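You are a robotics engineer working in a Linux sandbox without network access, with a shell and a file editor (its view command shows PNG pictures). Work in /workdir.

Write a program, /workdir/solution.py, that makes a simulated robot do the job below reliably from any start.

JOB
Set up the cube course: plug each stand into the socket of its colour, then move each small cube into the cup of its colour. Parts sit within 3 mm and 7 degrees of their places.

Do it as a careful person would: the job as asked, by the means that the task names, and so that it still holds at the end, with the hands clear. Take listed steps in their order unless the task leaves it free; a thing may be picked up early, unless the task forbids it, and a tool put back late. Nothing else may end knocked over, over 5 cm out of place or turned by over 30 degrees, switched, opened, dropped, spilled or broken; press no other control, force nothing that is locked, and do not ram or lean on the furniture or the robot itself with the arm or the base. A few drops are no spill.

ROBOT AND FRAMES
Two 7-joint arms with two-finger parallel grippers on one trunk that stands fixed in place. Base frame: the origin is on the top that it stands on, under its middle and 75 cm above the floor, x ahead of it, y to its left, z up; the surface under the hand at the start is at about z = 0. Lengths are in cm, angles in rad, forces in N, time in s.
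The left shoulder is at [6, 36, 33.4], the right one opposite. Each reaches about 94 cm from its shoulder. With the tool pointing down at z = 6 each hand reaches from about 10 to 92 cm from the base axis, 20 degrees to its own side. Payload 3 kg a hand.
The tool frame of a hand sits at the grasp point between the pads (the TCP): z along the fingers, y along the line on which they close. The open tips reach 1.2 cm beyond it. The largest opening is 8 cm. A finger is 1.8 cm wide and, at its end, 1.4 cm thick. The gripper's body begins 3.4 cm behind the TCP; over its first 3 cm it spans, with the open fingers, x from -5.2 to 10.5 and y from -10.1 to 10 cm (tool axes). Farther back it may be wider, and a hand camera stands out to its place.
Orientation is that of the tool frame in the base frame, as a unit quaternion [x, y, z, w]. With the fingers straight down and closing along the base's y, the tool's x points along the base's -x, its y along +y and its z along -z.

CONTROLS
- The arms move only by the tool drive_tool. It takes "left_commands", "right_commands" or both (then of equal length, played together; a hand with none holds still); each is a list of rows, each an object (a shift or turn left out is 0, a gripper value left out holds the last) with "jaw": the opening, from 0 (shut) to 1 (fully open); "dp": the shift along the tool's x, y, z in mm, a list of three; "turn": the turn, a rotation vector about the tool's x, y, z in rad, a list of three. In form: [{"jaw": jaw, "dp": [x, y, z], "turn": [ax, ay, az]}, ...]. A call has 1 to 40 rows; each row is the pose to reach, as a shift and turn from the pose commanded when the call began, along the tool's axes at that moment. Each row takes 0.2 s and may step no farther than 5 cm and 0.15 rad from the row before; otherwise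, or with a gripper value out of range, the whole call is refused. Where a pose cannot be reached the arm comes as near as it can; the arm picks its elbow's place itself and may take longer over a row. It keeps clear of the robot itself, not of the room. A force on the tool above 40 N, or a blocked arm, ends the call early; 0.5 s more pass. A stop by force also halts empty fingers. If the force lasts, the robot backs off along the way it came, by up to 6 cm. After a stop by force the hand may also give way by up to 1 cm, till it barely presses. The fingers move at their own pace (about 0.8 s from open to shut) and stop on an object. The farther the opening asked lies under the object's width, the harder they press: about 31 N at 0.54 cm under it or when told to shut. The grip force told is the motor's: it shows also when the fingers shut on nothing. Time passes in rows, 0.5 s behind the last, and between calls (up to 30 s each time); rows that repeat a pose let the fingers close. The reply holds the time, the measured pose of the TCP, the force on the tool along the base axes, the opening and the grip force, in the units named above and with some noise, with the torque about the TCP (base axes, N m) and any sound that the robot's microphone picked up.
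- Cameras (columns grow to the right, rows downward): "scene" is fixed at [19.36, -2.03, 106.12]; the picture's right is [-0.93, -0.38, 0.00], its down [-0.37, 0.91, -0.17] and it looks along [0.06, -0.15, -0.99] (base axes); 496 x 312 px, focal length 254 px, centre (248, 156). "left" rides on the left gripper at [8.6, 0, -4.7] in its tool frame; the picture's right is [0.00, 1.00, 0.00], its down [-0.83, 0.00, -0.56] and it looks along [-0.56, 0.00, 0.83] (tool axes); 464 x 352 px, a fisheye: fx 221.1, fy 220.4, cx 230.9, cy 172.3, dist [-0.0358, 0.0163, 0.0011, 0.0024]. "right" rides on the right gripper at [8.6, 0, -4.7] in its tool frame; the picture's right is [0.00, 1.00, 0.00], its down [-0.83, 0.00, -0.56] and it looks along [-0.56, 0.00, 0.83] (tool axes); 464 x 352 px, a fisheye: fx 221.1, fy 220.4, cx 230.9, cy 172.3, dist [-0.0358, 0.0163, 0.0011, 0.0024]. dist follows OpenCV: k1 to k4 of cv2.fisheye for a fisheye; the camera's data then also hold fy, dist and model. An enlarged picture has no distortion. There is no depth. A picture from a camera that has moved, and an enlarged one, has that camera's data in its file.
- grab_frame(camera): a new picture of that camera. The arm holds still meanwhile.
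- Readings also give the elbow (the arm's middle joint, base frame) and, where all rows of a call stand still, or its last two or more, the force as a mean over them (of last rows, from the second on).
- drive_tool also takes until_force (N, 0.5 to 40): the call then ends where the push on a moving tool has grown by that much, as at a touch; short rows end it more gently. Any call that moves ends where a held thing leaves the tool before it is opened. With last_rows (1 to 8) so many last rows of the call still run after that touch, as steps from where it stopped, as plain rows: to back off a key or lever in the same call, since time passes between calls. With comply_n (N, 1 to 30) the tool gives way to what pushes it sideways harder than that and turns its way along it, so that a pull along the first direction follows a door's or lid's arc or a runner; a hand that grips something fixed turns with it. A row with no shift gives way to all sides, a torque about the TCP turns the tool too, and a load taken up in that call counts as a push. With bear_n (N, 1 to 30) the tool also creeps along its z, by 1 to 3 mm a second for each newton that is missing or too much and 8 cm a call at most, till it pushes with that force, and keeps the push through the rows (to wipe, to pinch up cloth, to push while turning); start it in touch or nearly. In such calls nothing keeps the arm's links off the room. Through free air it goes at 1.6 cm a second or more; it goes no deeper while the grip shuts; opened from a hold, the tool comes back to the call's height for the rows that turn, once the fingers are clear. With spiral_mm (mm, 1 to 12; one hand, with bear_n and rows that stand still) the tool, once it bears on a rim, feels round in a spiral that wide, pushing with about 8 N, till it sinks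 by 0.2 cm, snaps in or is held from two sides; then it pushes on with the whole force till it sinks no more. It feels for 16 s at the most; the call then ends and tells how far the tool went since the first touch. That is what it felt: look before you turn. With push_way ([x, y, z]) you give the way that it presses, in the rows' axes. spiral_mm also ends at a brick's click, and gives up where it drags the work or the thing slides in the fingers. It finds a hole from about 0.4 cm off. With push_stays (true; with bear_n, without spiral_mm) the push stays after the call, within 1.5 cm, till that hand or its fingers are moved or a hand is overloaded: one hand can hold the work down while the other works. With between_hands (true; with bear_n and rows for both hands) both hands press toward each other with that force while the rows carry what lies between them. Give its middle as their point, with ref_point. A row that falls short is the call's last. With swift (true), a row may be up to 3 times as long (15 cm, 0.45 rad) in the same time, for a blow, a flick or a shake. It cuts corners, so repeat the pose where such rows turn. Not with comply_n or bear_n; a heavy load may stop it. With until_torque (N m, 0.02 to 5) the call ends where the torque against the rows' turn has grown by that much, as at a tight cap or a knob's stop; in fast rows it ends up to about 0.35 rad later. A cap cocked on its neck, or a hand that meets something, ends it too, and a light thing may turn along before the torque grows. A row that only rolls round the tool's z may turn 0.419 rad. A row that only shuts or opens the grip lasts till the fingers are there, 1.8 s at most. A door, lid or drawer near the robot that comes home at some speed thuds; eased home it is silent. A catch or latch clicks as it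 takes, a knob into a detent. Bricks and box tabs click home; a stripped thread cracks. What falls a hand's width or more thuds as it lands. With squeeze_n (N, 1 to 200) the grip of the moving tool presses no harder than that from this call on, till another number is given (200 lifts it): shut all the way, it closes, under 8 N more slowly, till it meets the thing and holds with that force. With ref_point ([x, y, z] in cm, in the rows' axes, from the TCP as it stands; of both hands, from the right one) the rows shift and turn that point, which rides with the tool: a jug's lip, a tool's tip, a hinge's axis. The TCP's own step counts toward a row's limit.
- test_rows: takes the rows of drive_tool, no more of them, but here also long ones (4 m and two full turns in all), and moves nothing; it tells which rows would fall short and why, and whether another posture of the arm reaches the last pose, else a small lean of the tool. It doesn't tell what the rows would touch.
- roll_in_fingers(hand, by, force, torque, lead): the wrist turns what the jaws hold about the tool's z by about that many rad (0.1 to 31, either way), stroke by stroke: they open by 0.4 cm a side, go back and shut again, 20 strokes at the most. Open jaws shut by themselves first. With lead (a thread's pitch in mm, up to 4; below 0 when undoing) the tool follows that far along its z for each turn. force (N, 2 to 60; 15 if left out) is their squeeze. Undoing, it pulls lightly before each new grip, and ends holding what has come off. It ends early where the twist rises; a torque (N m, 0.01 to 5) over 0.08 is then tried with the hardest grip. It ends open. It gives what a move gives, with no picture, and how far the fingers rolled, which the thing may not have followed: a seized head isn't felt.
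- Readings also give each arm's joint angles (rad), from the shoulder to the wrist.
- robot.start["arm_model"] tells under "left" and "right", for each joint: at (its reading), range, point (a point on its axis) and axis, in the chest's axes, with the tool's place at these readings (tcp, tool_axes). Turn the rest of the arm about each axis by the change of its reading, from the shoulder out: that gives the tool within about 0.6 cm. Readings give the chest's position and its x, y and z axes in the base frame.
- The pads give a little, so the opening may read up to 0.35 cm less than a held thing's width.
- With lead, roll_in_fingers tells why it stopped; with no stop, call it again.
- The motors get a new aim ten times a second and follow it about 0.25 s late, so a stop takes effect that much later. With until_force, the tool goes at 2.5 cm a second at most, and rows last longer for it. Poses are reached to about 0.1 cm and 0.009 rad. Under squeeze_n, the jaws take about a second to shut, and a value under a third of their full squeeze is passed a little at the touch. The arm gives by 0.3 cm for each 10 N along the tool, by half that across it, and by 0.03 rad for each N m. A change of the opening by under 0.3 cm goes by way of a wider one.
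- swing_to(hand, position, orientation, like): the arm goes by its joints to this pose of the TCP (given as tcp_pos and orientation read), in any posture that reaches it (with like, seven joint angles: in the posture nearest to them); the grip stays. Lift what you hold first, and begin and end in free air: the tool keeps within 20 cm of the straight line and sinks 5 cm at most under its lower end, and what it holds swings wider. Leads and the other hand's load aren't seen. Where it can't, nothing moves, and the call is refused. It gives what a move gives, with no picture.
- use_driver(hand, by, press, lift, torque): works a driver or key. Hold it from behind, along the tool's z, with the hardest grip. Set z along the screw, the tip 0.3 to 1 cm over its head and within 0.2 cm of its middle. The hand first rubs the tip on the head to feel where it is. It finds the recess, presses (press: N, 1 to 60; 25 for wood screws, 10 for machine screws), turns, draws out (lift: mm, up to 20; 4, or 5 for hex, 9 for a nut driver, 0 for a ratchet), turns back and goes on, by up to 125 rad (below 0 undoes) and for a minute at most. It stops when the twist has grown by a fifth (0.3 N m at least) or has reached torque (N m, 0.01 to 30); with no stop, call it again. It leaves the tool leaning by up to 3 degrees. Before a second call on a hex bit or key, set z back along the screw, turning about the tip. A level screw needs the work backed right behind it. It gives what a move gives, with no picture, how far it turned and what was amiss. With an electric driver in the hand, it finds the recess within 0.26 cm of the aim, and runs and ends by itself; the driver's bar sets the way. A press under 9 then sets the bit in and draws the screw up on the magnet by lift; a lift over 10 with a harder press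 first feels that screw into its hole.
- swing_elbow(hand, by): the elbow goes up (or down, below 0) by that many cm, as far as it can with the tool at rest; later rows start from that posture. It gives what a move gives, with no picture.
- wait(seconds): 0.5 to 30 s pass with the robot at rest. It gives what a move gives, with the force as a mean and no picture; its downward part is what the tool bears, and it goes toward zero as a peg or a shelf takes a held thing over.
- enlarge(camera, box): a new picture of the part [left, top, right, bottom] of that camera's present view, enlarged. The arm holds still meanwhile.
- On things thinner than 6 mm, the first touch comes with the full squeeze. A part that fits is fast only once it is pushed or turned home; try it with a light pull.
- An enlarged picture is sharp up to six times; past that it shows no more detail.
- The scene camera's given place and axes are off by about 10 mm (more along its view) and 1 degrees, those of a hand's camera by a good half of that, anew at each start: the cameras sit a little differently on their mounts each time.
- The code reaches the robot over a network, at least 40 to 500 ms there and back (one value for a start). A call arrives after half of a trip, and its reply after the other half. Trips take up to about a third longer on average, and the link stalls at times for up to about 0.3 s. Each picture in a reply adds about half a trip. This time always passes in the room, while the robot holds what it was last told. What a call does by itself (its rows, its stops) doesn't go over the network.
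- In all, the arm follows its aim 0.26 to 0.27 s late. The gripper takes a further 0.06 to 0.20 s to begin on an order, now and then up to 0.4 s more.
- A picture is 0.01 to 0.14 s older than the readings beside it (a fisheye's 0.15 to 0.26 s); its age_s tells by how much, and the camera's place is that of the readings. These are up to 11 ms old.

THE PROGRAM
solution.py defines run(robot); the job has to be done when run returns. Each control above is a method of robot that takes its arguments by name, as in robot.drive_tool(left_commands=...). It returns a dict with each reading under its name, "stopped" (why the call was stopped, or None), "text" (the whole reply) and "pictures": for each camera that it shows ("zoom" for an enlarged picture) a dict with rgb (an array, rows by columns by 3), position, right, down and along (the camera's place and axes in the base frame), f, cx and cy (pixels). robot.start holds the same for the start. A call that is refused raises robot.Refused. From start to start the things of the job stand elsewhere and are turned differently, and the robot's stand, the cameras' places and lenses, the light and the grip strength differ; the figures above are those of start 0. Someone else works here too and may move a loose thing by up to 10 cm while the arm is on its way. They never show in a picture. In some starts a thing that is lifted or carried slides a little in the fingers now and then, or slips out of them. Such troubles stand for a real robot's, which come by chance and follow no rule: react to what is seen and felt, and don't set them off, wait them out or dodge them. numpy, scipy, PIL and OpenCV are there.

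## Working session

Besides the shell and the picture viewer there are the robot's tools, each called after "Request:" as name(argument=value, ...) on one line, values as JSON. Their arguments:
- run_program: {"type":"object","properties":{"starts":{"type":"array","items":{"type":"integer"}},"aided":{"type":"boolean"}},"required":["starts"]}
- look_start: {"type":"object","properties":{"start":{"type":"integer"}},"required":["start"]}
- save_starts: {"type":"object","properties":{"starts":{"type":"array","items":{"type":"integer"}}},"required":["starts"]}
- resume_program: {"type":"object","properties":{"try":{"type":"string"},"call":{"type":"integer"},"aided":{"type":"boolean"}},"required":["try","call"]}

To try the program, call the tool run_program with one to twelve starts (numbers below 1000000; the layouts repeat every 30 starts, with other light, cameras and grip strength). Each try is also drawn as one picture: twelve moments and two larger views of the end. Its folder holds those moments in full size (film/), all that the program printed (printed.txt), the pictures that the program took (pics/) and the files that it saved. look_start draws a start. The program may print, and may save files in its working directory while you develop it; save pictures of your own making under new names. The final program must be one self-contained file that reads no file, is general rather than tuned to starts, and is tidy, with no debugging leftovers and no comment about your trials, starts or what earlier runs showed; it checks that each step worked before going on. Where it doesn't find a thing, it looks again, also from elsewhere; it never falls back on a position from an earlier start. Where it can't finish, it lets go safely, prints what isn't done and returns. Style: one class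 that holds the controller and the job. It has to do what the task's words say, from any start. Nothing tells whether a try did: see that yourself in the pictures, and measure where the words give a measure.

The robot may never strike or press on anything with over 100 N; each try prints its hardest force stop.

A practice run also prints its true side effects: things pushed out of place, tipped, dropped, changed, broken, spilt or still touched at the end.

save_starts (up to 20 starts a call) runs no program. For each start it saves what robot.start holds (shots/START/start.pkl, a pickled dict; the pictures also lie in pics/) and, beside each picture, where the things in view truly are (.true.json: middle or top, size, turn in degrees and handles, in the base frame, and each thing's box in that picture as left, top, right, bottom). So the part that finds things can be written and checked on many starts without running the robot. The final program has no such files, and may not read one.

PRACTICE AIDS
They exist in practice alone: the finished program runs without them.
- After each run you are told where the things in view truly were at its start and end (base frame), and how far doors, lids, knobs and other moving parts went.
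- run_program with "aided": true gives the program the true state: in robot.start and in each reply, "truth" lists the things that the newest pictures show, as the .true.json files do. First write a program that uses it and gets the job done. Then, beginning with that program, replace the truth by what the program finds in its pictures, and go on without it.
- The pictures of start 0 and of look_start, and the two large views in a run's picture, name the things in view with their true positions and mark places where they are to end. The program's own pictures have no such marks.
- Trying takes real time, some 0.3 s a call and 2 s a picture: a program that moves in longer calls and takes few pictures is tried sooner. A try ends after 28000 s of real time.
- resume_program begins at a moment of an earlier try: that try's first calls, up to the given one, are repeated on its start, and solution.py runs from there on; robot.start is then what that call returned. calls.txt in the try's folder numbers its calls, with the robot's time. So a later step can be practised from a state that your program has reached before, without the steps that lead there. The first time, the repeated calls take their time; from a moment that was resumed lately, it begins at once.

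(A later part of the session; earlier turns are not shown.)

Request:
run_program(starts=[171,174,175,176,178,179,181,182,186,193,200,203])

```text
start 171: the program ran to its end; ended at 413 s after 250 calls; force stops 0; side effects: none; picture: runs/025_start171/film.png
truly, at the start (base frame, cm): small cube middle [53.7, -48.3, 2.0], turned -94.0 degrees; cube stand middle [38.2, -9.4, 3.0], turned 2.0 degrees; small cube middle [50.2, -37.2, 2.0], turned 73.0 degrees; cube stand middle [38.5, -15.8, 4.8], turned -88.0 degrees; small blue cube middle [30.1, 15.7, 2.3], turned 140.0 degrees; cube stand middle [38.7, -22.2, 3.6], turned -178.0 degrees; small cube middle [46.5, -21.1, 2.0], turned 130.0 degrees; cube stand middle [38.9, -28.6, 4.2], turned 2.0 degrees; small cube middle [39.9, -44.3, 2.0], turned 102.0 degrees; pliers middle [49.7, -62.7, 0.8], turned -30.0 degrees; parts scale middle [27.5, -61.5, 0.9], turned -90.0 degrees; cube tray middle [27.0, -40.0, 1.0], turned -86.0 degrees; link wire middle [70.2, -9.9, 1.7]; four-way jumper socket middle [55.7, 4.5, 0.3], turned -10.0 degrees; white jumper wire middle [47.1, 2.9, 0.3]; black jumper wire middle [47.3, 3.0, 0.3]
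truly, at the end (base frame, cm): small cube middle [19.7, -25.1, 3.4], turned 0.0 degrees; cube stand middle [19.6, -9.9, 3.6], turned 90.0 degrees; small cube middle [19.6, -9.8, 7.0], turned 90.0 degrees; cube stand middle [24.0, -17.5, 5.4], turned -90.0 degrees; small blue cube middle [24.0, -17.5, 10.6], turned 180.0 degrees; cube stand middle [28.4, -9.9, 4.2], turned -90.0 degrees; small cube middle [28.4, -9.9, 8.2], turned -180.0 degrees; cube stand middle [28.4, -25.2, 4.8], turned -90.0 degrees; small cube middle [28.4, -25.2, 9.4], turned 90.0 degrees; jumper pin middle [42.3, -3.9, 0.1], turned -86.0 degrees; jumper pin middle [41.6, -2.4, 0.1], turned -101.0 degrees; four-way jumper plug middle [39.5, -2.0, 0.1], turned -121.0 degrees; white jumper wire middle [47.1, 2.9, 0.3]; black jumper wire middle [47.3, 3.0, 0.3]; spare ribbon cable middle [46.5, 3.8, 0.3]; stand holder middle [38.6, -19.0, 0.7], turned -88.0 degrees
truly, parts that move: parts scale tare button slides from 0 (shut) to 2 (open) mm: -0 at the start, -0 to -0 on the way, -0 at the end; coarse current knob turns from 0 (shut) to 270 (open) degrees: 27 at the start, 27 to 27 on the way, 27 at the end; coarse voltage knob turns from 0 (shut) to 270 (open) degrees: 40.5 at the start, 40.5 to 40.5 on the way, 40.5 at the end; fine current knob turns from 0 (shut) to 270 (open) degrees: 185 at the start, 185 to 185 on the way, 185 at the end; fine voltage knob turns from 0 (shut) to 270 (open) degrees: 94.5 at the start, 94.5 to 94.5 on the way, 94.5 at the end; test key slides from 0 (shut) to 2 (open) mm: -0 at the start, -0 to -0 on the way, -0 at the end

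start 174: the program ran to its end; ended at 401 s after 233 calls; force stops 0; side effects: none; picture: runs/025_start174/film.png
truly, at the start (base frame, cm): small cube middle [50.7, -9.5, 2.0], turned 153.0 degrees; cube stand middle [40.4, -9.4, 3.0], turned 0.0 degrees; small cube middle [44.0, -50.5, 2.0], turned 147.0 degrees; cube stand middle [40.4, -15.8, 4.8], turned -90.0 degrees; small blue cube middle [19.2, -0.4, 2.2], turned 27.0 degrees; cube stand middle [40.4, -22.2, 3.6], turned -180.0 degrees; small cube middle [62.5, -47.3, 2.0], turned -58.0 degrees; cube stand middle [40.5, -28.6, 4.2], turned 0.0 degrees; small cube middle [48.7, -31.3, 2.0], turned -61.0 degrees; pliers middle [49.7, -62.7, 0.8], turned -30.0 degrees; parts scale middle [27.5, -61.5, 0.9], turned -90.0 degrees; four-way jumper socket middle [55.7, 4.5, 0.3], turned -10.0 degrees; cube tray middle [27.0, -40.0, 1.0], turned -86.0 degrees; white jumper wire middle [47.1, 2.9, 0.3]; black jumper wire middle [47.3, 3.0, 0.3]; link wire middle [70.2, -9.9, 1.7]
truly, at the end (base frame, cm): small cube middle [19.6, -25.0, 3.4], turned -180.0 degrees; cube stand middle [19.6, -9.9, 3.6], turned 90.0 degrees; small cube middle [19.7, -9.8, 7.0], turned 180.0 degrees; cube stand middle [24.0, -17.5, 5.4], turned -90.0 degrees; small blue cube middle [24.0, -17.5, 10.6], turned 0.0 degrees; cube stand middle [28.4, -9.9, 4.2], turned -90.0 degrees; small cube middle [28.4, -9.8, 8.2], turned 0.0 degrees; cube stand middle [28.4, -25.1, 4.8], turned -90.0 degrees; small cube middle [28.5, -25.1, 9.4], turned -90.0 degrees; jumper pin middle [42.3, -3.9, 0.1], turned -86.0 degrees; jumper pin middle [41.6, -2.4, 0.1], turned -101.0 degrees; four-way jumper plug middle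 [39.5, -2.0, 0.1], turned -121.0 degrees; white jumper wire middle [47.1, 2.9, 0.3]; black jumper wire middle [47.3, 3.0, 0.3]; spare ribbon cable middle [46.5, 3.8, 0.3]; stand holder middle [40.4, -19.0, 0.7], turned -90.0 degrees
truly, parts that move: parts scale tare button slides from 0 (shut) to 2 (open) mm: -0 at the start, -0 to -0 on the way, -0 at the end; coarse current knob turns from 0 (shut) to 270 (open) degrees: 27 at the start, 27 to 27 on the way, 27 at the end; fine current knob turns from 0 (shut) to 270 (open) degrees: 185 at the start, 185 to 185 on the way, 185 at the end; fine voltage knob turns from 0 (shut) to 270 (open) degrees: 94.5 at the start, 94.5 to 94.5 on the way, 94.5 at the end; test key slides from 0 (shut) to 2 (open) mm: -0 at the start, -0 to -0 on the way, -0 at the end; tester contact slides from 0 (shut) to 3 (open) mm: -0 at the start, -0 to -0 on the way, -0 at the end

start 175: the program ran to its end; ended at 341 s after 220 calls; force stops 0; side effects: none; picture: runs/025_start175/film.png
truly, at the start (base frame, cm): small cube middle [46.8, -25.3, 2.0], turned -179.0 degrees; cube stand middle [38.5, -9.8, 3.0], turned 5.0 degrees; small cube middle [38.0, -46.8, 2.0], turned -32.0 degrees; cube stand middle [39.0, -16.2, 4.8], turned -85.0 degrees; small blue cube middle [37.6, 24.8, 2.3], turned 60.0 degrees; cube stand middle [39.5, -22.6, 3.6], turned -175.0 degrees; small cube middle [51.9, -48.6, 2.0], turned -178.0 degrees; cube stand middle [40.0, -28.9, 4.2], turned 5.0 degrees; small cube middle [48.0, -41.7, 2.0], turned -42.0 degrees; four-way jumper socket middle [55.7, 4.5, 0.3], turned -10.0 degrees; white jumper wire middle [47.1, 2.9, 0.3]; black jumper wire middle [47.3, 3.0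, 0.3]; link wire middle [70.2, -9.9, 1.7]; spare ribbon cable middle [46.5, 3.8, 0.3]; jumper pin middle [42.3, -3.9, 0.1], turned -86.0 degrees; four-way jumper plug middle [39.5, -2.0, 0.1], turned -121.0 degrees
truly, at the end (base frame, cm): small cube middle [19.6, -25.2, 3.4], turned 180.0 degrees; cube stand middle [19.6, -9.9, 3.6], turned 90.0 degrees; small cube middle [19.7, -10.0, 7.0], turned 0.0 degrees; cube stand middle [24.0, -17.5, 5.4], turned -90.0 degrees; small blue cube middle [24.1, -17.5, 10.6], turned 0.0 degrees; cube stand middle [28.4, -9.9, 4.2], turned -90.0 degrees; small cube middle [28.5, -9.9, 8.2], turned -91.0 degrees; cube stand middle [28.4, -25.1, 4.8], turned -90.0 degrees; small cube middle [28.5, -25.0, 9.4], turned -90.0 degrees; jumper pin middle [42.3, -3.9, 0.1], turned -86.0 degrees; jumper pin middle [41.6, -2.4, 0.1], turned -101.0 degrees; four-way jumper plug middle [39.5, -2.0, 0.1], turned -121.0 degrees; white jumper wire middle [47.1, 2.9, 0.3]; black jumper wire middle [47.3, 3.0, 0.3]; spare ribbon cable middle [46.5, 3.8, 0.3]; stand holder middle [39.2, -19.4, 0.7], turned -85.0 degrees
truly, parts that move: parts scale tare button slides from 0 (shut) to 2 (open) mm: -0 at the start, -0 to -0 on the way, -0 at the end; coarse current knob turns from 0 (shut) to 270 (open) degrees: 27 at the start, 27 to 27 on the way, 27 at the end; coarse voltage knob turns from 0 (shut) to 270 (open) degrees: 40.5 at the start, 40.5 to 40.5 on the way, 40.5 at the end; fine current knob turns from 0 (shut) to 270 (open) degrees: 185 at the start, 185 to 185 on the way, 185 at the end; test key slides from 0 (shut) to 2 (open) mm: -0 at the start, -0 to -0 on the way, -0 at the end

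start 176: the program ran to its end; ended at 391 s after 245 calls; force stops 0; side effects: none; picture: runs/025_start176/film.png
truly, at the start (base frame, cm): small cube middle [53.6, -47.5, 2.0], turned 64.0 degrees; cube stand middle [40.3, -6.0, 2.4], turned 177.0 degrees; small cube middle [37.8, -43.5, 2.0], turned 87.0 degrees; cube stand middle [38.3, -16.1, 4.8], turned -88.0 degrees; small blue cube middle [16.4, 1.2, 2.3], turned -134.0 degrees; cube stand middle [38.5, -22.4, 3.6], turned -178.0 degrees; small cube middle [47.4, -8.5, 2.0], turned -134.0 degrees; cube stand middle [38.8, -28.8, 4.2], turned 2.0 degrees; small cube middle [45.0, -41.8, 2.0], turned 79.0 degrees; link wire middle [70.2, -9.9, 1.7]; jumper socket middle [55.6, 2.7, 0.4], turned -34.0 degrees; jumper socket middle [56.2, 3.5, 0.3], turned -20.0 degrees; four-way jumper socket middle [55.7, 4.5, 0.3], turned -10.0 degrees; double breadboard middle [73.2, -18.4, 1.5], turned -75.0 degrees; mini breadboard middle [78.1, 4.5, 0.7], turned -99.0 degrees; black jumper wire middle [47.3, 3.0, 0.3]
truly, at the end (base frame, cm): small cube middle [19.6, -25.0, 3.4], turned 90.0 degrees; cube stand middle [19.6, -9.8, 3.6], turned -90.0 degrees; small cube middle [19.7, -9.9, 7.0], turned 180.0 degrees; cube stand middle [24.0, -17.5, 5.4], turned -90.0 degrees; small blue cube middle [24.0, -17.4, 10.6], turned -90.0 degrees; cube stand middle [28.4, -9.9, 4.2], turned -90.0 degrees; small cube middle [28.4, -9.9, 8.2], turned -90.0 degrees; cube stand middle [28.4, -25.0, 4.8], turned -90.0 degrees; small cube middle [28.4, -25.1, 9.4], turned 0.0 degrees; jumper pin middle [42.3, -3.9, 0.1], turned -86.0 degrees; jumper pin middle [41.6, -2.4, 0.1], turned -101.0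 degrees; four-way jumper plug middle [39.5, -2.0, 0.1], turned -121.0 degrees; white jumper wire middle [47.1, 2.9, 0.3]; black jumper wire middle [47.3, 3.0, 0.3]; spare ribbon cable middle [46.5, 3.8, 0.3]; stand holder middle [38.4, -19.3, 0.7], turned -88.0 degrees
truly, parts that move: parts scale tare button slides from 0 (shut) to 2 (open) mm: -0 at the start, -0 to -0 on the way, -0 at the end; test key slides from 0 (shut) to 2 (open) mm: -0 at the start, -0 to -0 on the way, -0 at the end

start 178: the program ran to its end; ended at 366 s after 243 calls; force stops 0; side effects: none; picture: runs/025_start178/film.png
truly, at the start (base frame, cm): small cube middle [63.3, -47.1, 2.0], turned 47.0 degrees; cube stand middle [36.8, -4.9, 2.4], turned -14.0 degrees; small cube middle [39.2, -48.6, 2.0], turned -154.0 degrees; cube stand middle [38.9, -16.3, 4.8], turned -90.0 degrees; small blue cube middle [24.7, 2.4, 2.3], turned -140.0 degrees; cube stand middle [38.9, -22.7, 3.6], turned -180.0 degrees; small cube middle [46.4, -13.8, 2.0], turned 176.0 degrees; cube stand middle [38.9, -29.1, 4.2], turned 0.0 degrees; small cube middle [46.2, -38.3, 2.0], turned -114.0 degrees; four-way jumper socket middle [55.7, 4.5, 0.3], turned -10.0 degrees; link wire middle [70.2, -9.9, 1.7]; white jumper wire middle [47.1, 2.9, 0.3]; black jumper wire middle [47.3, 3.0, 0.3]; spare ribbon cable middle [46.5, 3.8, 0.3]; jumper pin middle [42.3, -3.9, 0.1], turned -86.0 degrees; four-way jumper plug middle [39.5, -2.0, 0.1], turned -121.0 degrees
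truly, at the end (base frame, cm): small cube middle [19.7, -25.2, 3.4], turned 90.0 degrees; cube stand middle [19.6, -9.9, 3.6], turned -90.0 degrees; small cube middle [19.6, -9.8, 7.0], turned -90.0 degrees; cube stand middle [24.0, -17.5, 5.4], turned -90.0 degrees; small blue cube middle [24.0, -17.5, 10.6], turned -180.0 degrees; cube stand middle [28.4, -9.9, 4.2], turned -90.0 degrees; small cube middle [28.5, -9.9, 8.2], turned 180.0 degrees; cube stand middle [28.4, -25.1, 4.8], turned -90.0 degrees; small cube middle [28.5, -25.1, 9.4], turned 180.0 degrees; jumper pin middle [42.3, -3.9, 0.1], turned -86.0 degrees; jumper pin middle [41.6, -2.4, 0.1], turned -101.0 degrees; four-way jumper plug middle [39.5, -2.0, 0.1], turned -121.0 degrees; white jumper wire middle [47.1, 2.9, 0.3]; black jumper wire middle [47.3, 3.0, 0.3]; spare ribbon cable middle [46.5, 3.8, 0.3]; stand holder middle [38.9, -19.5, 0.7], turned -90.0 degrees
truly, parts that move: parts scale tare button slides from 0 (shut) to 2 (open) mm: -0 at the start, -0 to -0 on the way, -0 at the end; coarse current knob turns from 0 (shut) to 270 (open) degrees: 27 at the start, 27 to 27 on the way, 27 at the end; fine current knob turns from 0 (shut) to 270 (open) degrees: 185 at the start, 185 to 185 on the way, 185 at the end; fine voltage knob turns from 0 (shut) to 270 (open) degrees: 94.5 at the start, 94.5 to 94.5 on the way, 94.5 at the end; test key slides from 0 (shut) to 2 (open) mm: -0 at the start, -0 to -0 on the way, -0 at the end; tester contact slides from 0 (shut) to 3 (open) mm: -0 at the start, -0 to -0 on the way, -0 at the end

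start 179: the program ran to its end; ended at 383 s after 243 calls; force stops 0; side effects: none; picture: runs/025_start179/film.png
truly, at the start (base frame, cm): small cube middle [52.5, -31.1, 2.0], turned 97.0 degrees; cube stand middle [41.5, -9.4, 2.4], turned 81.0 degrees; small cube middle [48.4, -47.0, 2.0], turned 144.0 degrees; cube stand middle [43.5, -21.3, 4.8], turned -90.0 degrees; small blue cube middle [30.4, 11.1, 2.2], turned -57.0 degrees; cube stand middle [43.5, -27.7, 3.6], turned -180.0 degrees; small cube middle [51.6, -55.3, 2.0], turned 29.0 degrees; cube stand middle [43.5, -34.1, 4.2], turned 0.0 degrees; small cube middle [56.5, -15.9, 2.0], turned -115.0 degrees; four-way jumper socket middle [60.7, -0.5, 0.3], turned -10.0 degrees; white jumper wire middle [52.1, -2.1, 0.3]; black jumper wire middle [52.3, -2.0, 0.3]; link wire middle [75.2, -14.9, 1.7]; spare ribbon cable middle [51.5, -1.2, 0.3]; jumper pin middle [47.3, -8.9, 0.1], turned -86.0 degrees; four-way jumper plug middle [44.5, -7.0, 0.1], turned -121.0 degrees
truly, at the end (base frame, cm): small cube middle [24.7, -30.1, 3.4], turned 90.0 degrees; cube stand middle [24.6, -15.0, 3.6], turned 90.0 degrees; small cube middle [24.6, -15.0, 7.0], turned 180.0 degrees; cube stand middle [29.0, -22.6, 5.4], turned -90.0 degrees; small blue cube middle [28.9, -22.6, 10.6], turned -90.0 degrees; cube stand middle [33.4, -15.0, 4.2], turned -90.0 degrees; small cube middle [33.3, -14.9, 8.2], turned 90.0 degrees; cube stand middle [33.5, -30.2, 4.8], turned -90.0 degrees; small cube middle [33.5, -30.1, 9.4], turned -90.0 degrees; four-way jumper plug middle [44.5, -7.0, 0.1], turned -121.0 degrees; jumper pin middle [46.6, -7.4, 0.1], turned -101.0 degrees; jumper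 pin middle [47.3, -8.9, 0.1], turned -86.0 degrees; spare ribbon cable middle [51.5, -1.2, 0.3]; white jumper wire middle [52.1, -2.1, 0.3]; black jumper wire middle [52.3, -2.0, 0.3]; mini screwdriver middle [36.0, 13.1, 0.6], turned -106.0 degrees
truly, parts that move: parts scale tare button slides from 0 (shut) to 2 (open) mm: -0 at the start, -0 to -0 on the way, -0 at the end; coarse current knob turns from 0 (shut) to 270 (open) degrees: 27 at the start, 27 to 27 on the way, 27 at the end; coarse voltage knob turns from 0 (shut) to 270 (open) degrees: 40.5 at the start, 40.5 to 40.5 on the way, 40.5 at the end; fine current knob turns from 0 (shut) to 270 (open) degrees: 185 at the start, 185 to 185 on the way, 185 at the end; fine voltage knob turns from 0 (shut) to 270 (open) degrees: 94.5 at the start, 94.5 to 94.5 on the way, 94.5 at the end; test key slides from 0 (shut) to 2 (open) mm: -0 at the start, -0 to -0 on the way, -0 at the end

start 181: the program ran to its end; ended at 486 s after 273 calls; force stops 0; side effects: none; picture: runs/025_start181/film.png
truly, at the start (base frame, cm): small cube middle [48.9, -42.8, 2.0], turned 135.0 degrees; cube stand middle [41.7, -22.4, 3.0], turned 152.0 degrees; small cube middle [40.1, -53.9, 2.0], turned 119.0 degrees; cube stand middle [33.1, -12.3, 4.2], turned 7.0 degrees; small blue cube middle [25.3, 3.2, 2.2], turned -125.0 degrees; cube stand middle [40.3, -32.2, 3.6], turned -178.0 degrees; small cube middle [52.0, -22.9, 2.0], turned -51.0 degrees; cube stand middle [40.5, -38.6, 4.2], turned 2.0 degrees; small cube middle [47.6, -57.3, 2.0], turned 103.0 degrees; four-way jumper socket middle [55.7, -5.5, 0.3], turned -10.0 degrees; white jumper wire middle [47.1, -7.1, 0.3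]; black jumper wire middle [47.3, -7.0, 0.3]; spare ribbon cable middle [46.5, -6.2, 0.3]; cube tray middle [27.0, -50.0, 1.0], turned -86.0 degrees; far silicone mat middle [52.8, 7.4, 0.2], turned -91.0 degrees; jumper pin middle [42.3, -13.9, 0.1], turned -86.0 degrees
truly, at the end (base frame, cm): small cube middle [19.5, -35.1, 3.4], turned 90.0 degrees; cube stand middle [19.6, -19.9, 3.6], turned 90.0 degrees; small cube middle [19.7, -20.0, 7.0], turned 180.0 degrees; cube stand middle [24.0, -27.5, 5.4], turned -90.0 degrees; small blue cube middle [24.0, -27.5, 10.6], turned -90.0 degrees; cube stand middle [28.4, -19.9, 4.2], turned -90.0 degrees; small cube middle [28.4, -19.9, 8.2], turned 0.0 degrees; cube stand middle [28.4, -35.1, 4.8], turned -90.0 degrees; small cube middle [28.4, -35.2, 9.4], turned 90.0 degrees; spare ribbon cable middle [46.5, -6.2, 0.3]; white jumper wire middle [47.1, -7.1, 0.3]; black jumper wire middle [47.3, -7.0, 0.3]; four-way jumper plug middle [39.5, -12.0, 0.1], turned -121.0 degrees; jumper pin middle [41.6, -12.4, 0.1], turned -101.0 degrees; jumper pin middle [42.3, -13.9, 0.1], turned -86.0 degrees; four-way jumper socket middle [55.7, -5.5, 0.3], turned -10.0 degrees
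truly, parts that move: parts scale tare button slides from 0 (shut) to 2 (open) mm: -0 at the start, -0 to -0 on the way, -0 at the end; coarse current knob turns from 0 (shut) to 270 (open) degrees: 27 at the start, 27 to 27 on the way, 27 at the end; coarse voltage knob turns from 0 (shut) to 270 (open) degrees: 40.5 at the start, 40.5 to 40.5 on the way, 40.5 at the end; fine current knob turns from 0 (shut) to 270 (open) degrees: 185 at the start, 185 to 185 on the way, 185 at the end; test key slides from 0 (shut) to 2 (open) mm: -0 at the start, -0 to -0 on the way, -0 at the end

start 182: the program ran to its end; ended at 480 s after 265 calls; force stops 0; side effects: none; picture: runs/025_start182/film.png
truly, at the start (base frame, cm): small cube middle [48.9, -40.8, 2.0], turned -15.0 degrees; cube stand middle [44.4, -7.1, 1.8], turned -25.0 degrees; small cube middle [53.3, -33.4, 2.0], turned 33.0 degrees; cube stand middle [43.5, -21.3, 4.8], turned -90.0 degrees; small blue cube middle [27.5, -5.0, 2.2], turned 142.0 degrees; cube stand middle [43.5, -27.7, 3.6], turned -180.0 degrees; small cube middle [53.1, -8.8, 2.0], turned 162.0 degrees; cube stand middle [43.5, -34.1, 4.2], turned 0.0 degrees; small cube middle [51.4, -49.0, 2.0], turned 132.0 degrees; cube tray middle [32.0, -45.0, 1.0], turned -86.0 degrees; spare ribbon cable middle [51.5, -1.2, 0.3]; white jumper wire middle [52.1, -2.1, 0.3]; black jumper wire middle [52.3, -2.0, 0.3]; four-way jumper socket middle [60.7, -0.5, 0.3], turned -10.0 degrees; stand holder middle [43.5, -24.5, 0.7], turned -90.0 degrees; course plate middle [29.0, -22.5, 1.3], turned -90.0 degrees
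truly, at the end (base frame, cm): small cube middle [24.7, -30.2, 3.4], turned -90.0 degrees; cube stand middle [24.6, -15.0, 3.6], turned -90.0 degrees; small cube middle [24.7, -15.0, 7.0], turned 0.0 degrees; cube stand middle [29.1, -22.6, 5.4], turned -90.0 degrees; small blue cube middle [29.1, -22.5, 10.6], turned -180.0 degrees; cube stand middle [33.5, -15.0, 4.2], turned -90.0 degrees; small cube middle [33.5, -14.9, 8.2], turned 180.0 degrees; cube stand middle [33.4, -30.2, 4.8], turned -90.0 degrees; small cube middle [33.4, -30.2, 9.4], turned 90.0 degrees; four-way jumper plug middle [44.5, -7.0, 0.1], turned -121.0 degrees; jumper pin middle [46.6, -7.4, 0.1], turned -101.0 degrees; jumper pin middle [47.3, -8.8, 0.1], turned -86.0 degrees; spare ribbon cable middle [51.5, -1.2, 0.3]; white jumper wire middle [52.1, -2.1, 0.3]; black jumper wire middle [52.3, -2.0, 0.3]; near silicone mat middle [27.6, 6.5, 0.2], turned -85.0 degrees
truly, parts that move: parts scale tare button slides from 0 (shut) to 2 (open) mm: -0 at the start, -0 to -0 on the way, -0 at the end; coarse current knob turns from 0 (shut) to 270 (open) degrees: 27 at the start, 27 to 27 on the way, 27 at the end; coarse voltage knob turns from 0 (shut) to 270 (open) degrees: 40.5 at the start, 40.5 to 40.5 on the way, 40.5 at the end; fine current knob turns from 0 (shut) to 270 (open) degrees: 185 at the start, 185 to 185 on the way, 185 at the end; fine voltage knob turns from 0 (shut) to 270 (open) degrees: 94.5 at the start, 94.5 to 94.5 on the way, 94.5 at the end

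start 186: the program ran to its end; ended at 385 s after 248 calls; force stops 0; side effects: none; picture: runs/025_start186/film.png
truly, at the start (base frame, cm): small cube middle [53.4, -55.8, 2.0], turned -59.0 degrees; cube stand middle [34.8, -13.6, 1.7], turned 91.0 degrees; small cube middle [45.3, -50.6, 2.0], turned 80.0 degrees; cube stand middle [39.7, -21.7, 4.8], turned -89.0 degrees; small blue cube middle [23.5, -0.1, 2.2], turned -138.0 degrees; cube stand middle [39.8, -28.1, 3.6], turned -179.0 degrees; small cube middle [51.2, -12.1, 2.0], turned -167.0 degrees; cube stand middle [39.9, -34.5, 4.2], turned 1.0 degrees; small cube middle [50.4, -43.1, 2.0], turned -28.0 degrees; four-way jumper socket middle [55.7, -0.5, 0.3], turned -10.0 degrees; white jumper wire middle [47.1, -2.1, 0.3]; black jumper wire middle [47.3, -2.0, 0.3]; spare ribbon cable middle [46.5, -1.2, 0.3]; cube tray middle [27.0, -45.0, 1.0], turned -86.0 degrees; jumper pin middle [42.3, -8.9, 0.1], turned -86.0 degrees; link wire middle [70.2, -14.9, 1.7]
truly, at the end (base frame, cm): small cube middle [19.5, -30.1, 3.4], turned -90.0 degrees; cube stand middle [19.6, -14.9, 3.6], turned 90.0 degrees; small cube middle [19.6, -14.9, 7.0], turned 180.0 degrees; cube stand middle [24.0, -22.5, 5.4], turned -90.0 degrees; small blue cube middle [24.1, -22.4, 10.6], turned -90.0 degrees; cube stand middle [28.4, -14.9, 4.2], turned -90.0 degrees; small cube middle [28.5, -14.8, 8.2], turned 180.0 degrees; cube stand middle [28.4, -30.1, 4.8], turned -90.0 degrees; small cube middle [28.3, -30.1, 9.4], turned -90.0 degrees; jumper pin middle [41.6, -7.4, 0.1], turned -101.0 degrees; four-way jumper plug middle [39.5, -7.0, 0.1], turned -121.0 degrees; jumper pin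 middle [42.3, -8.9, 0.1], turned -86.0 degrees; white jumper wire middle [47.1, -2.1, 0.3]; spare ribbon cable middle [46.5, -1.2, 0.3]; black jumper wire middle [47.3, -2.0, 0.3]; four-way jumper socket middle [55.7, -0.5, 0.3], turned -10.0 degrees
truly, parts that move: parts scale tare button slides from 0 (shut) to 2 (open) mm: -0 at the start, -0 to -0 on the way, -0 at the end; coarse current knob turns from 0 (shut) to 270 (open) degrees: 27 at the start, 27 to 27 on the way, 27 at the end; coarse voltage knob turns from 0 (shut) to 270 (open) degrees: 40.5 at the start, 40.5 to 40.5 on the way, 40.5 at the end; fine current knob turns from 0 (shut) to 270 (open) degrees: 185 at the start, 185 to 185 on the way, 185 at the end; test key slides from 0 (shut) to 2 (open) mm: -0 at the start, -0 to -0 on the way, -0 at the end; tester contact slides from 0 (shut) to 3 (open) mm: -0 at the start, -0 to -0 on the way, -0 at the end

start 193: the program ran to its end; ended at 363 s after 258 calls; force stops 0; side effects: none; picture: runs/025_start193/film.png
truly, at the start (base frame, cm): small cube middle [47.0, -44.9, 2.0], turned -108.0 degrees; cube stand middle [41.4, -3.9, 1.8], turned -177.0 degrees; small cube middle [50.2, -28.4, 2.0], turned 26.0 degrees; cube stand middle [38.2, -17.0, 4.8], turned -89.0 degrees; small blue cube middle [24.9, -0.2, 2.2], turned -173.0 degrees; cube stand middle [38.3, -23.4, 3.6], turned -179.0 degrees; small cube middle [38.7, -36.9, 2.0], turned 175.0 degrees; cube stand middle [38.4, -29.8, 4.2], turned 1.0 degrees; small cube middle [48.5, -13.0, 2.0], turned -25.0 degrees; cube tray middle [27.0, -40.0, 1.0], turned -86.0 degrees; link wire middle [70.2, -9.9, 1.7]; parts scale middle [27.5, -61.5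, 0.9], turned -90.0 degrees; four-way jumper socket middle [55.8, 4.5, 0.3], turned -12.0 degrees; pliers middle [49.7, -62.7, 0.8], turned -30.0 degrees; black jumper wire middle [47.3, 3.0, 0.3]; white jumper wire middle [47.1, 2.9, 0.3]
truly, at the end (base frame, cm): small cube middle [19.7, -25.1, 3.4], turned -90.0 degrees; cube stand middle [19.7, -9.9, 3.6], turned -90.0 degrees; small cube middle [19.7, -9.9, 7.0], turned 0.0 degrees; cube stand middle [24.0, -17.5, 5.4], turned -90.0 degrees; small blue cube middle [24.1, -17.5, 10.6], turned 180.0 degrees; cube stand middle [28.4, -9.9, 4.2], turned -90.0 degrees; small cube middle [28.4, -9.9, 8.2], turned 180.0 degrees; cube stand middle [28.4, -25.1, 4.8], turned -90.0 degrees; small cube middle [28.4, -25.0, 9.4], turned 0.0 degrees; four-way jumper plug middle [39.3, -1.3, 0.1], turned -123.0 degrees; white jumper wire middle [47.1, 2.9, 0.3]; black jumper wire middle [47.3, 3.0, 0.3]; spare ribbon cable middle [46.6, 4.2, 0.3]; stand holder middle [38.3, -20.2, 0.7], turned -89.0 degrees; four-way jumper socket middle [55.8, 4.5, 0.3], turned -12.0 degrees; course plate middle [24.0, -17.5, 1.3], turned -90.0 degrees
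truly, parts that move: parts scale tare button slides from 0 (shut) to 2 (open) mm: -0 at the start, -0 to -0 on the way, -0 at the end; test key slides from 0 (shut) to 2 (open) mm: -0 at the start, -0 to -0 on the way, -0 at the end

start 200: the program ran to its end; ended at 416 s after 252 calls; force stops 0; side effects: none; picture: runs/025_start200/film.png
truly, at the start (base frame, cm): small cube middle [47.4, -17.7, 2.0], turned -168.0 degrees; cube stand middle [46.0, -4.5, 1.7], turned -86.0 degrees; small cube middle [53.0, -10.6, 2.0], turned -107.0 degrees; cube stand middle [38.5, -16.3, 4.8], turned -90.0 degrees; small blue cube middle [28.5, 3.0, 2.2], turned 27.0 degrees; cube stand middle [38.5, -22.7, 3.6], turned -180.0 degrees; small cube middle [55.0, -47.3, 2.0], turned 102.0 degrees; cube stand middle [38.5, -29.1, 4.2], turned 0.0 degrees; small cube middle [42.1, -38.3, 2.0], turned 18.0 degrees; parts scale middle [27.5, -61.5, 0.9], turned -90.0 degrees; pliers middle [49.7, -62.7, 0.8], turned -30.0 degrees; cube tray middle [27.0, -40.0, 1.0], turned -86.0 degrees; parts scale tare button middle [18.9, -67.0, 1.9], slid to -0.0 (shut 0.0, open 0.2); penlight cell middle [60.1, -40.0, 0.7], turned -85.0 degrees; white jumper wire middle [47.1, 2.9, 0.3]; black jumper wire middle [47.3, 3.0, 0.3]
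truly, at the end (base frame, cm): small cube middle [19.6, -25.0, 3.4], turned 180.0 degrees; cube stand middle [19.6, -9.9, 3.6], turned 90.0 degrees; small cube middle [19.6, -10.0, 7.0], turned -90.0 degrees; cube stand middle [24.0, -17.5, 5.4], turned -90.0 degrees; small blue cube middle [23.9, -17.5, 10.6], turned 0.0 degrees; cube stand middle [28.4, -9.9, 4.2], turned -90.0 degrees; small cube middle [28.4, -9.9, 8.2], turned -180.0 degrees; cube stand middle [28.4, -25.1, 4.8], turned -90.0 degrees; small cube middle [28.5, -25.1, 9.4], turned 0.0 degrees; jumper pin middle [42.3, -3.9, 0.1], turned -86.0 degrees; jumper pin middle [41.6, -2.4, 0.1], turned -101.0 degrees; four-way jumper plug middle [39.5, -2.0, 0.1], turned -121.0 degrees; white jumper wire middle [47.1, 2.9, 0.3]; black jumper wire middle [47.3, 3.0, 0.3]; spare ribbon cable middle [46.5, 3.8, 0.3]; stand holder middle [38.5, -19.5, 0.7], turned -90.0 degrees
truly, parts that move: parts scale tare button slides from 0 (shut) to 2 (open) mm: -0 at the start, -0 to -0 on the way, -0 at the end; coarse current knob turns from 0 (shut) to 270 (open) degrees: 27 at the start, 27 to 27 on the way, 27 at the end; coarse voltage knob turns from 0 (shut) to 270 (open) degrees: 40.5 at the start, 40.5 to 40.5 on the way, 40.5 at the end; fine current knob turns from 0 (shut) to 270 (open) degrees: 185 at the start, 185 to 185 on the way, 185 at the end; fine voltage knob turns from 0 (shut) to 270 (open) degrees: 94.5 at the start, 94.5 to 94.5 on the way, 94.5 at the end; test key slides from 0 (shut) to 2 (open) mm: -0 at the start, -0 to -0 on the way, -0 at the end
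Setback: the red stand can't be put down as it is held.

start 203: the program ran to its end; ended at 398 s after 242 calls; force stops 0; side effects: none; picture: runs/025_start203/film.png
truly, at the start (base frame, cm): small cube middle [38.1, -40.9, 2.0], turned 70.0 degrees; cube stand middle [40.6, -14.9, 3.0], turned -1.0 degrees; small cube middle [48.4, -17.2, 2.0], turned 7.0 degrees; cube stand middle [40.4, -21.3, 4.8], turned -91.0 degrees; small blue cube middle [26.6, -0.2, 2.2], turned 80.0 degrees; cube stand middle [40.2, -27.7, 3.6], turned 179.0 degrees; small cube middle [49.2, -46.4, 2.0], turned 143.0 degrees; cube stand middle [40.1, -34.1, 4.2], turned -1.0 degrees; small cube middle [63.4, -51.6, 2.0], turned 82.0 degrees; parts scale middle [27.5, -66.5, 0.9], turned -90.0 degrees; cube tray middle [27.0, -45.0, 1.0], turned -86.0 degrees; pliers middle [49.7, -67.7, 0.8], turned -30.0 degrees; four-way jumper socket middle [55.7, -0.5, 0.3], turned -10.0 degrees; white jumper wire middle [47.1, -2.1, 0.3]; black jumper wire middle [47.3, -2.0, 0.3]; spare ribbon cable middle [46.5, -1.2, 0.3]
truly, at the end (base frame, cm): small cube middle [19.7, -30.1, 3.4], turned 0.0 degrees; cube stand middle [19.6, -15.0, 3.6], turned 90.0 degrees; small cube middle [19.6, -14.9, 7.0], turned 0.0 degrees; cube stand middle [24.0, -22.6, 5.4], turned -90.0 degrees; small blue cube middle [24.0, -22.5, 10.6], turned 90.0 degrees; cube stand middle [28.4, -14.9, 4.2], turned -90.0 degrees; small cube middle [28.4, -14.8, 8.2], turned 180.0 degrees; cube stand middle [28.5, -30.2, 4.8], turned -90.0 degrees; small cube middle [28.5, -30.2, 9.4], turned 90.0 degrees; jumper pin middle [41.6, -7.4, 0.1], turned -101.0 degrees; four-way jumper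 plug middle [39.5, -7.0, 0.1], turned -121.0 degrees; jumper pin middle [42.3, -8.9, 0.1], turned -86.0 degrees; white jumper wire middle [47.1, -2.1, 0.3]; spare ribbon cable middle [46.5, -1.2, 0.3]; black jumper wire middle [47.3, -2.0, 0.3]; four-way jumper socket middle [55.7, -0.5, 0.3], turned -10.0 degrees
truly, parts that move: parts scale tare button slides from 0 (shut) to 2 (open) mm: -0 at the start, -0 to -0 on the way, -0 at the end; coarse current knob turns from 0 (shut) to 270 (open) degrees: 27 at the start, 27 to 27 on the way, 27 at the end; coarse voltage knob turns from 0 (shut) to 270 (open) degrees: 40.5 at the start, 40.5 to 40.5 on the way, 40.5 at the end; fine current knob turns from 0 (shut) to 270 (open) degrees: 185 at the start, 185 to 185 on the way, 185 at the end; fine voltage knob turns from 0 (shut) to 270 (open) degrees: 94.5 at the start, 94.5 to 94.5 on the way, 94.5 at the end; test key slides from 0 (shut) to 2 (open) mm: -0 at the start, -0 to -0 on the way, -0 at the end; tester contact slides from 0 (shut) to 3 (open) mm: -0 at the start, -0 to -0 on the way, -0 at the end
```

View /workdir/runs/025_start200/film.png

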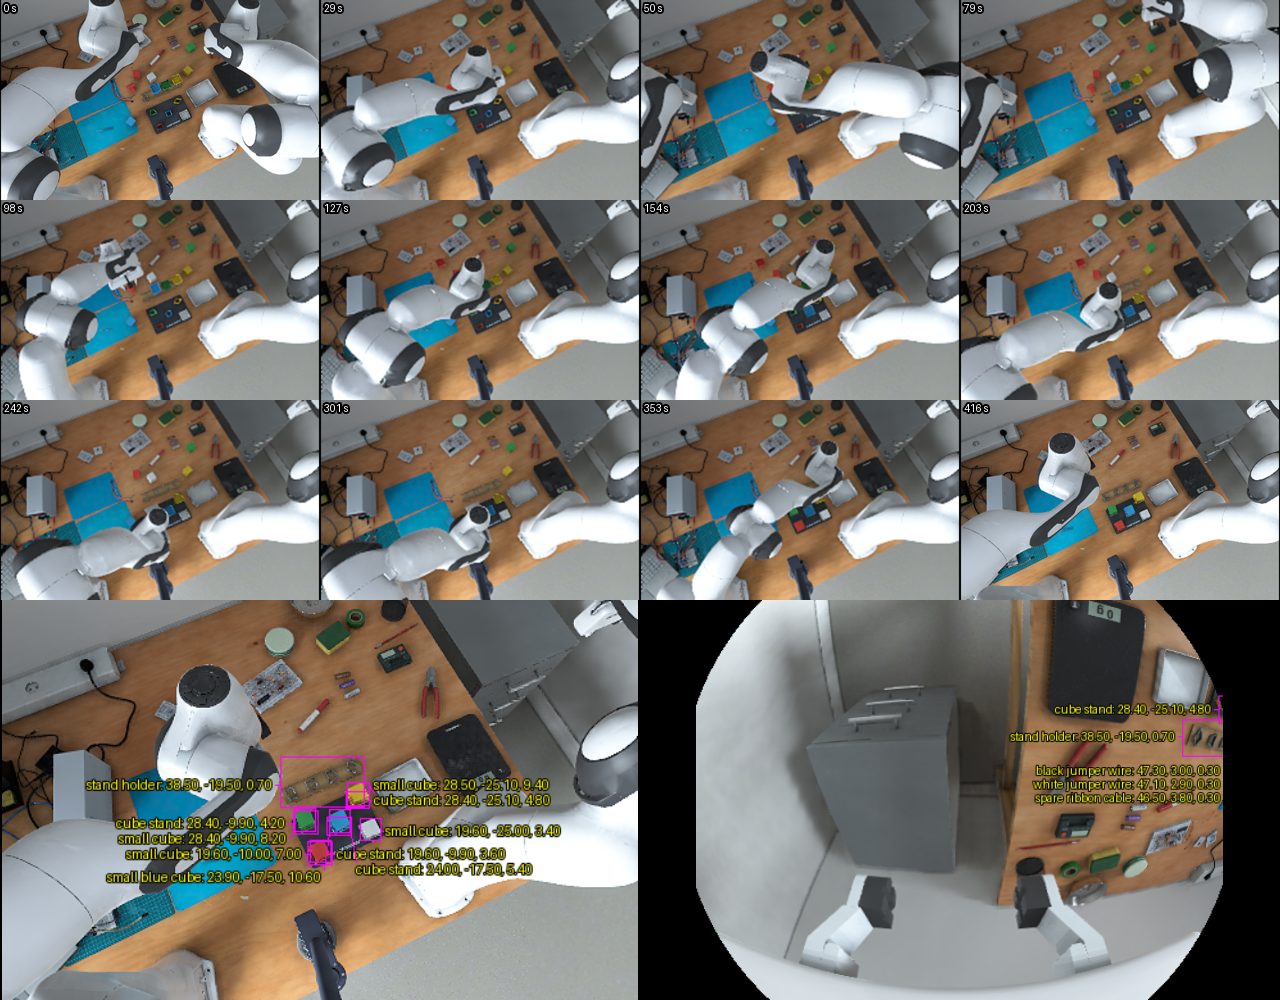

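```bash
cd /workdir && ls runs/024_start155/pics | grep png | tr '\n' ' '; echo; echo; ls runs/024_start164/pics | grep png| tr '\n' ' '; echo; echo; ls runs/025_start200/pics | grep png| tr '\n' ' '; echo; cat runs/025_start*/printed.txt; grep -n "can't be put down as it is held" -B32 -A12 solution.py; grep -n "Setback" -B22 -A16 solution.py
```

```text
000_left.png 000_right.png 000_scene.png 006_zoom.png 010_zoom.png 013_zoom.png 017_zoom.png 021_zoom.png 025_zoom.png 028_zoom.png 035_zoom.png 038_zoom.png 042_zoom.png 045_zoom.png 049_zoom.png 056_zoom.png 064_zoom.png 074_zoom.png 078_zoom.png 082_zoom.png 090_zoom.png 101_zoom.png 104_zoom.png 108_zoom.png 117_zoom.png 126_zoom.png 129_zoom.png 132_zoom.png 142_zoom.png 146_zoom.png 149_zoom.png 159_zoom.png 165_zoom.png 169_zoom.png 172_zoom.png 180_zoom.png 189_zoom.png 193_zoom.png 201_zoom.png 207_zoom.png 214_zoom.png 222_zoom.png 231_zoom.png 235_zoom.png 242_zoom.png 251_zoom.png 258_zoom.png 265_zoom.png 272_zoom.png 275_zoom.png 282_zoom.png 292_zoom.png 295_zoom.png 298_zoom.png 

000_left.png 000_right.png 000_scene.png 006_zoom.png 010_zoom.png 013_zoom.png 017_zoom.png 021_zoom.png 025_zoom.png 028_zoom.png 035_zoom.png 038_zoom.png 042_zoom.png 046_zoom.png 049_zoom.png 056_zoom.png 064_zoom.png 073_zoom.png 077_zoom.png 081_zoom.png 092_zoom.png 095_zoom.png 099_zoom.png 108_zoom.png 118_zoom.png 122_zoom.png 125_zoom.png 134_zoom.png 141_zoom.png 144_zoom.png 148_zoom.png 157_zoom.png 164_zoom.png 167_zoom.png 171_zoom.png 180_zoom.png 189_zoom.png 193_zoom.png 198_zoom.png 206_zoom.png 214_zoom.png 221_zoom.png 228_zoom.png 235_zoom.png 238_zoom.png 247_zoom.png 254_zoom.png 261_zoom.png 269_zoom.png 276_zoom.png 279_zoom.png 286_zoom.png 296_zoom.png 302_zoom.png 310_zoom.png 319_zoom.png 323_zoom.png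 326_zoom.png 

000_left.png 000_right.png 000_scene.png 006_zoom.png 010_zoom.png 013_zoom.png 017_zoom.png 021_zoom.png 025_zoom.png 028_zoom.png 035_zoom.png 038_zoom.png 042_zoom.png 046_zoom.png 049_zoom.png 076_zoom.png 086_zoom.png 089_zoom.png 096_zoom.png 100_zoom.png 108_zoom.png 115_zoom.png 119_zoom.png 123_zoom.png 131_zoom.png 137_zoom.png 141_zoom.png 145_zoom.png 154_zoom.png 160_zoom.png 164_zoom.png 167_zoom.png 175_zoom.png 182_zoom.png 185_zoom.png 193_zoom.png 200_zoom.png 203_zoom.png 211_zoom.png 219_zoom.png 225_zoom.png 233_zoom.png 240_zoom.png 246_zoom.png 254_zoom.png 263_zoom.png 266_zoom.png 273_zoom.png 282_zoom.png 285_zoom.png 288_zoom.png 
Setback: the red stand can't be put down as it is held.
1265-        self.set_jaws(0)
1266-        self.held, self.grip = name, squared_up(name, np.linalg.inv(self.tool()) @ pose, self.opening())
1267-        self.check_hold()
1268-        self.rise(HOVER)
1269-        return True
1270-
1271-    def measure_grip(self, view):
1272-        """Finds how the held thing sits in the fingers."""
1273-        name, tool = self.held, self.tool()
1274-        best, best_score = None, 0.0
1275-        for shift, sink, lean in [(0, 0, 0), *itertools.product((0, -0.8, 0.8), (0, 0.7), (0, -15, 15))]:
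1276-            start = tool @ frame((shift, 0, sink), turn("y", lean)) @ self.grip
1277-            pose = refine(name, start, [view], PINCHED, FAR[1:], tool[:3, :3])
1278-            score = agreement(view, name, pose)[0] - np.dot(gap(pose, tool @ self.grip), (0.05, 0.004))
1279-            if score > best_score:
1280-                best, best_score = pose, score
1281-            if best_score > 0.8:
1282-                break
1283-        if best_score < 0.45:
1284-            raise RuntimeError(f"{label(name)} could not be seen in the hand")
1285-        self.grip = np.linalg.inv(tool) @ best
1286-        self.things[name] = view.things[name] = best
1287-
1288-    def hover_over(self, targets):
1289-        """Carries the held thing to above the best of the (cost, pose) targets and returns that plan."""
1290-        name, cloud, opening = self.held, self.cloud(self.held), width_of(self.held, self.grip) + NARROW_PLAY
1291-        options = cheapest(list(self.placings(self.hand, name, self.grip, targets)),
1292-                           lambda option: crowding(clearance(option.place, opening, cloud) + 0.15))
1293-        for plan in itertools.islice(options, 12):
1294-            over = raised(plan.place, HOVER)
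1295-            if self.reaches(self.route(self.tool(), over, name, self.grip) + [plan.place]) and self.travel(over):
1296-                return plan
1297:        raise RuntimeError(f"{label(name)} can't be put down as it is held")
1298-
1299-    def sighted(self, target, base, view):
1300-        """A target on the thing base, corrected by where a picture shows that thing."""
1301-        if base in self.things:
1302-            seen = fit(base, self.things[base], [view], FIXED)
1303-            if agreement(view, base, seen)[0] > 0.5:
1304-                return levelled(seen) @ np.linalg.inv(levelled(self.things[base])) @ target
1305-            if base == PLATE:
1306-                return target
1307-            self.forget(base)
1308-        raise RuntimeError(f"{label(base)} is not where it was")
1309-
1397-    def next_thing(self):
1398-        """All stands come before any cube, and the cubes go from the lowest cup to the highest. A lying stand
1399-        needs the most room, so it goes first; one that is hemmed in or keeps failing waits for the others."""
1400-        undone = self.undone()
1401-        due = [name for name in undone if name in self.things and self.attempts[name] < ATTEMPTS]
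1402-        if not set(undone) & set(STANDS):
1403-            return due[0] if due else None
1404-        return min((name for name in due if name in STANDS), default=None, key=lambda name: (
1405-            (name in self.waiting) + 2 * self.attempts[name] // ATTEMPTS, tilt_of(self.things[name]) < 20))
1406-
1407-    def find_all(self):
1408-        for name in STANDS + CUBES:
1409-            for _ in range(SEARCHES):
1410-                if name not in self.things and self.vain_searches[name] < SEARCHES:
1411-                    self.attempt(self.search, name)
1412-
1413-    def attempt(self, step, *arguments):
1414-        """Runs a step and returns whether it worked."""
1415-        try:
1416-            step(*arguments)
1417-            return True
1418-        except (RuntimeError, self.robot.Refused) as setback:
1419:            print(f"Setback: {setback}.")
1420-            if step != self.recover:
1421-                self.attempt(self.recover)
1422-            return False
1423-
1424-    def inspect(self):
1425-        """Looks at the whole course from two sides."""
1426-        for twist in (-45, 45):
1427-            middle = self.things[PLATE][:3, 3] + (0, 0, 6)
1428-            if self.face(middle, 30, twist, 10):
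1429-                self.take_in(self.look(middle, 17))
1430-        self.identify()
1431-
1432-    def work(self):
1433-        if any(self.attempt(self.survey) for _ in range(3)):
1434-            self.find_all()
1435-            while name := self.next_thing():
```

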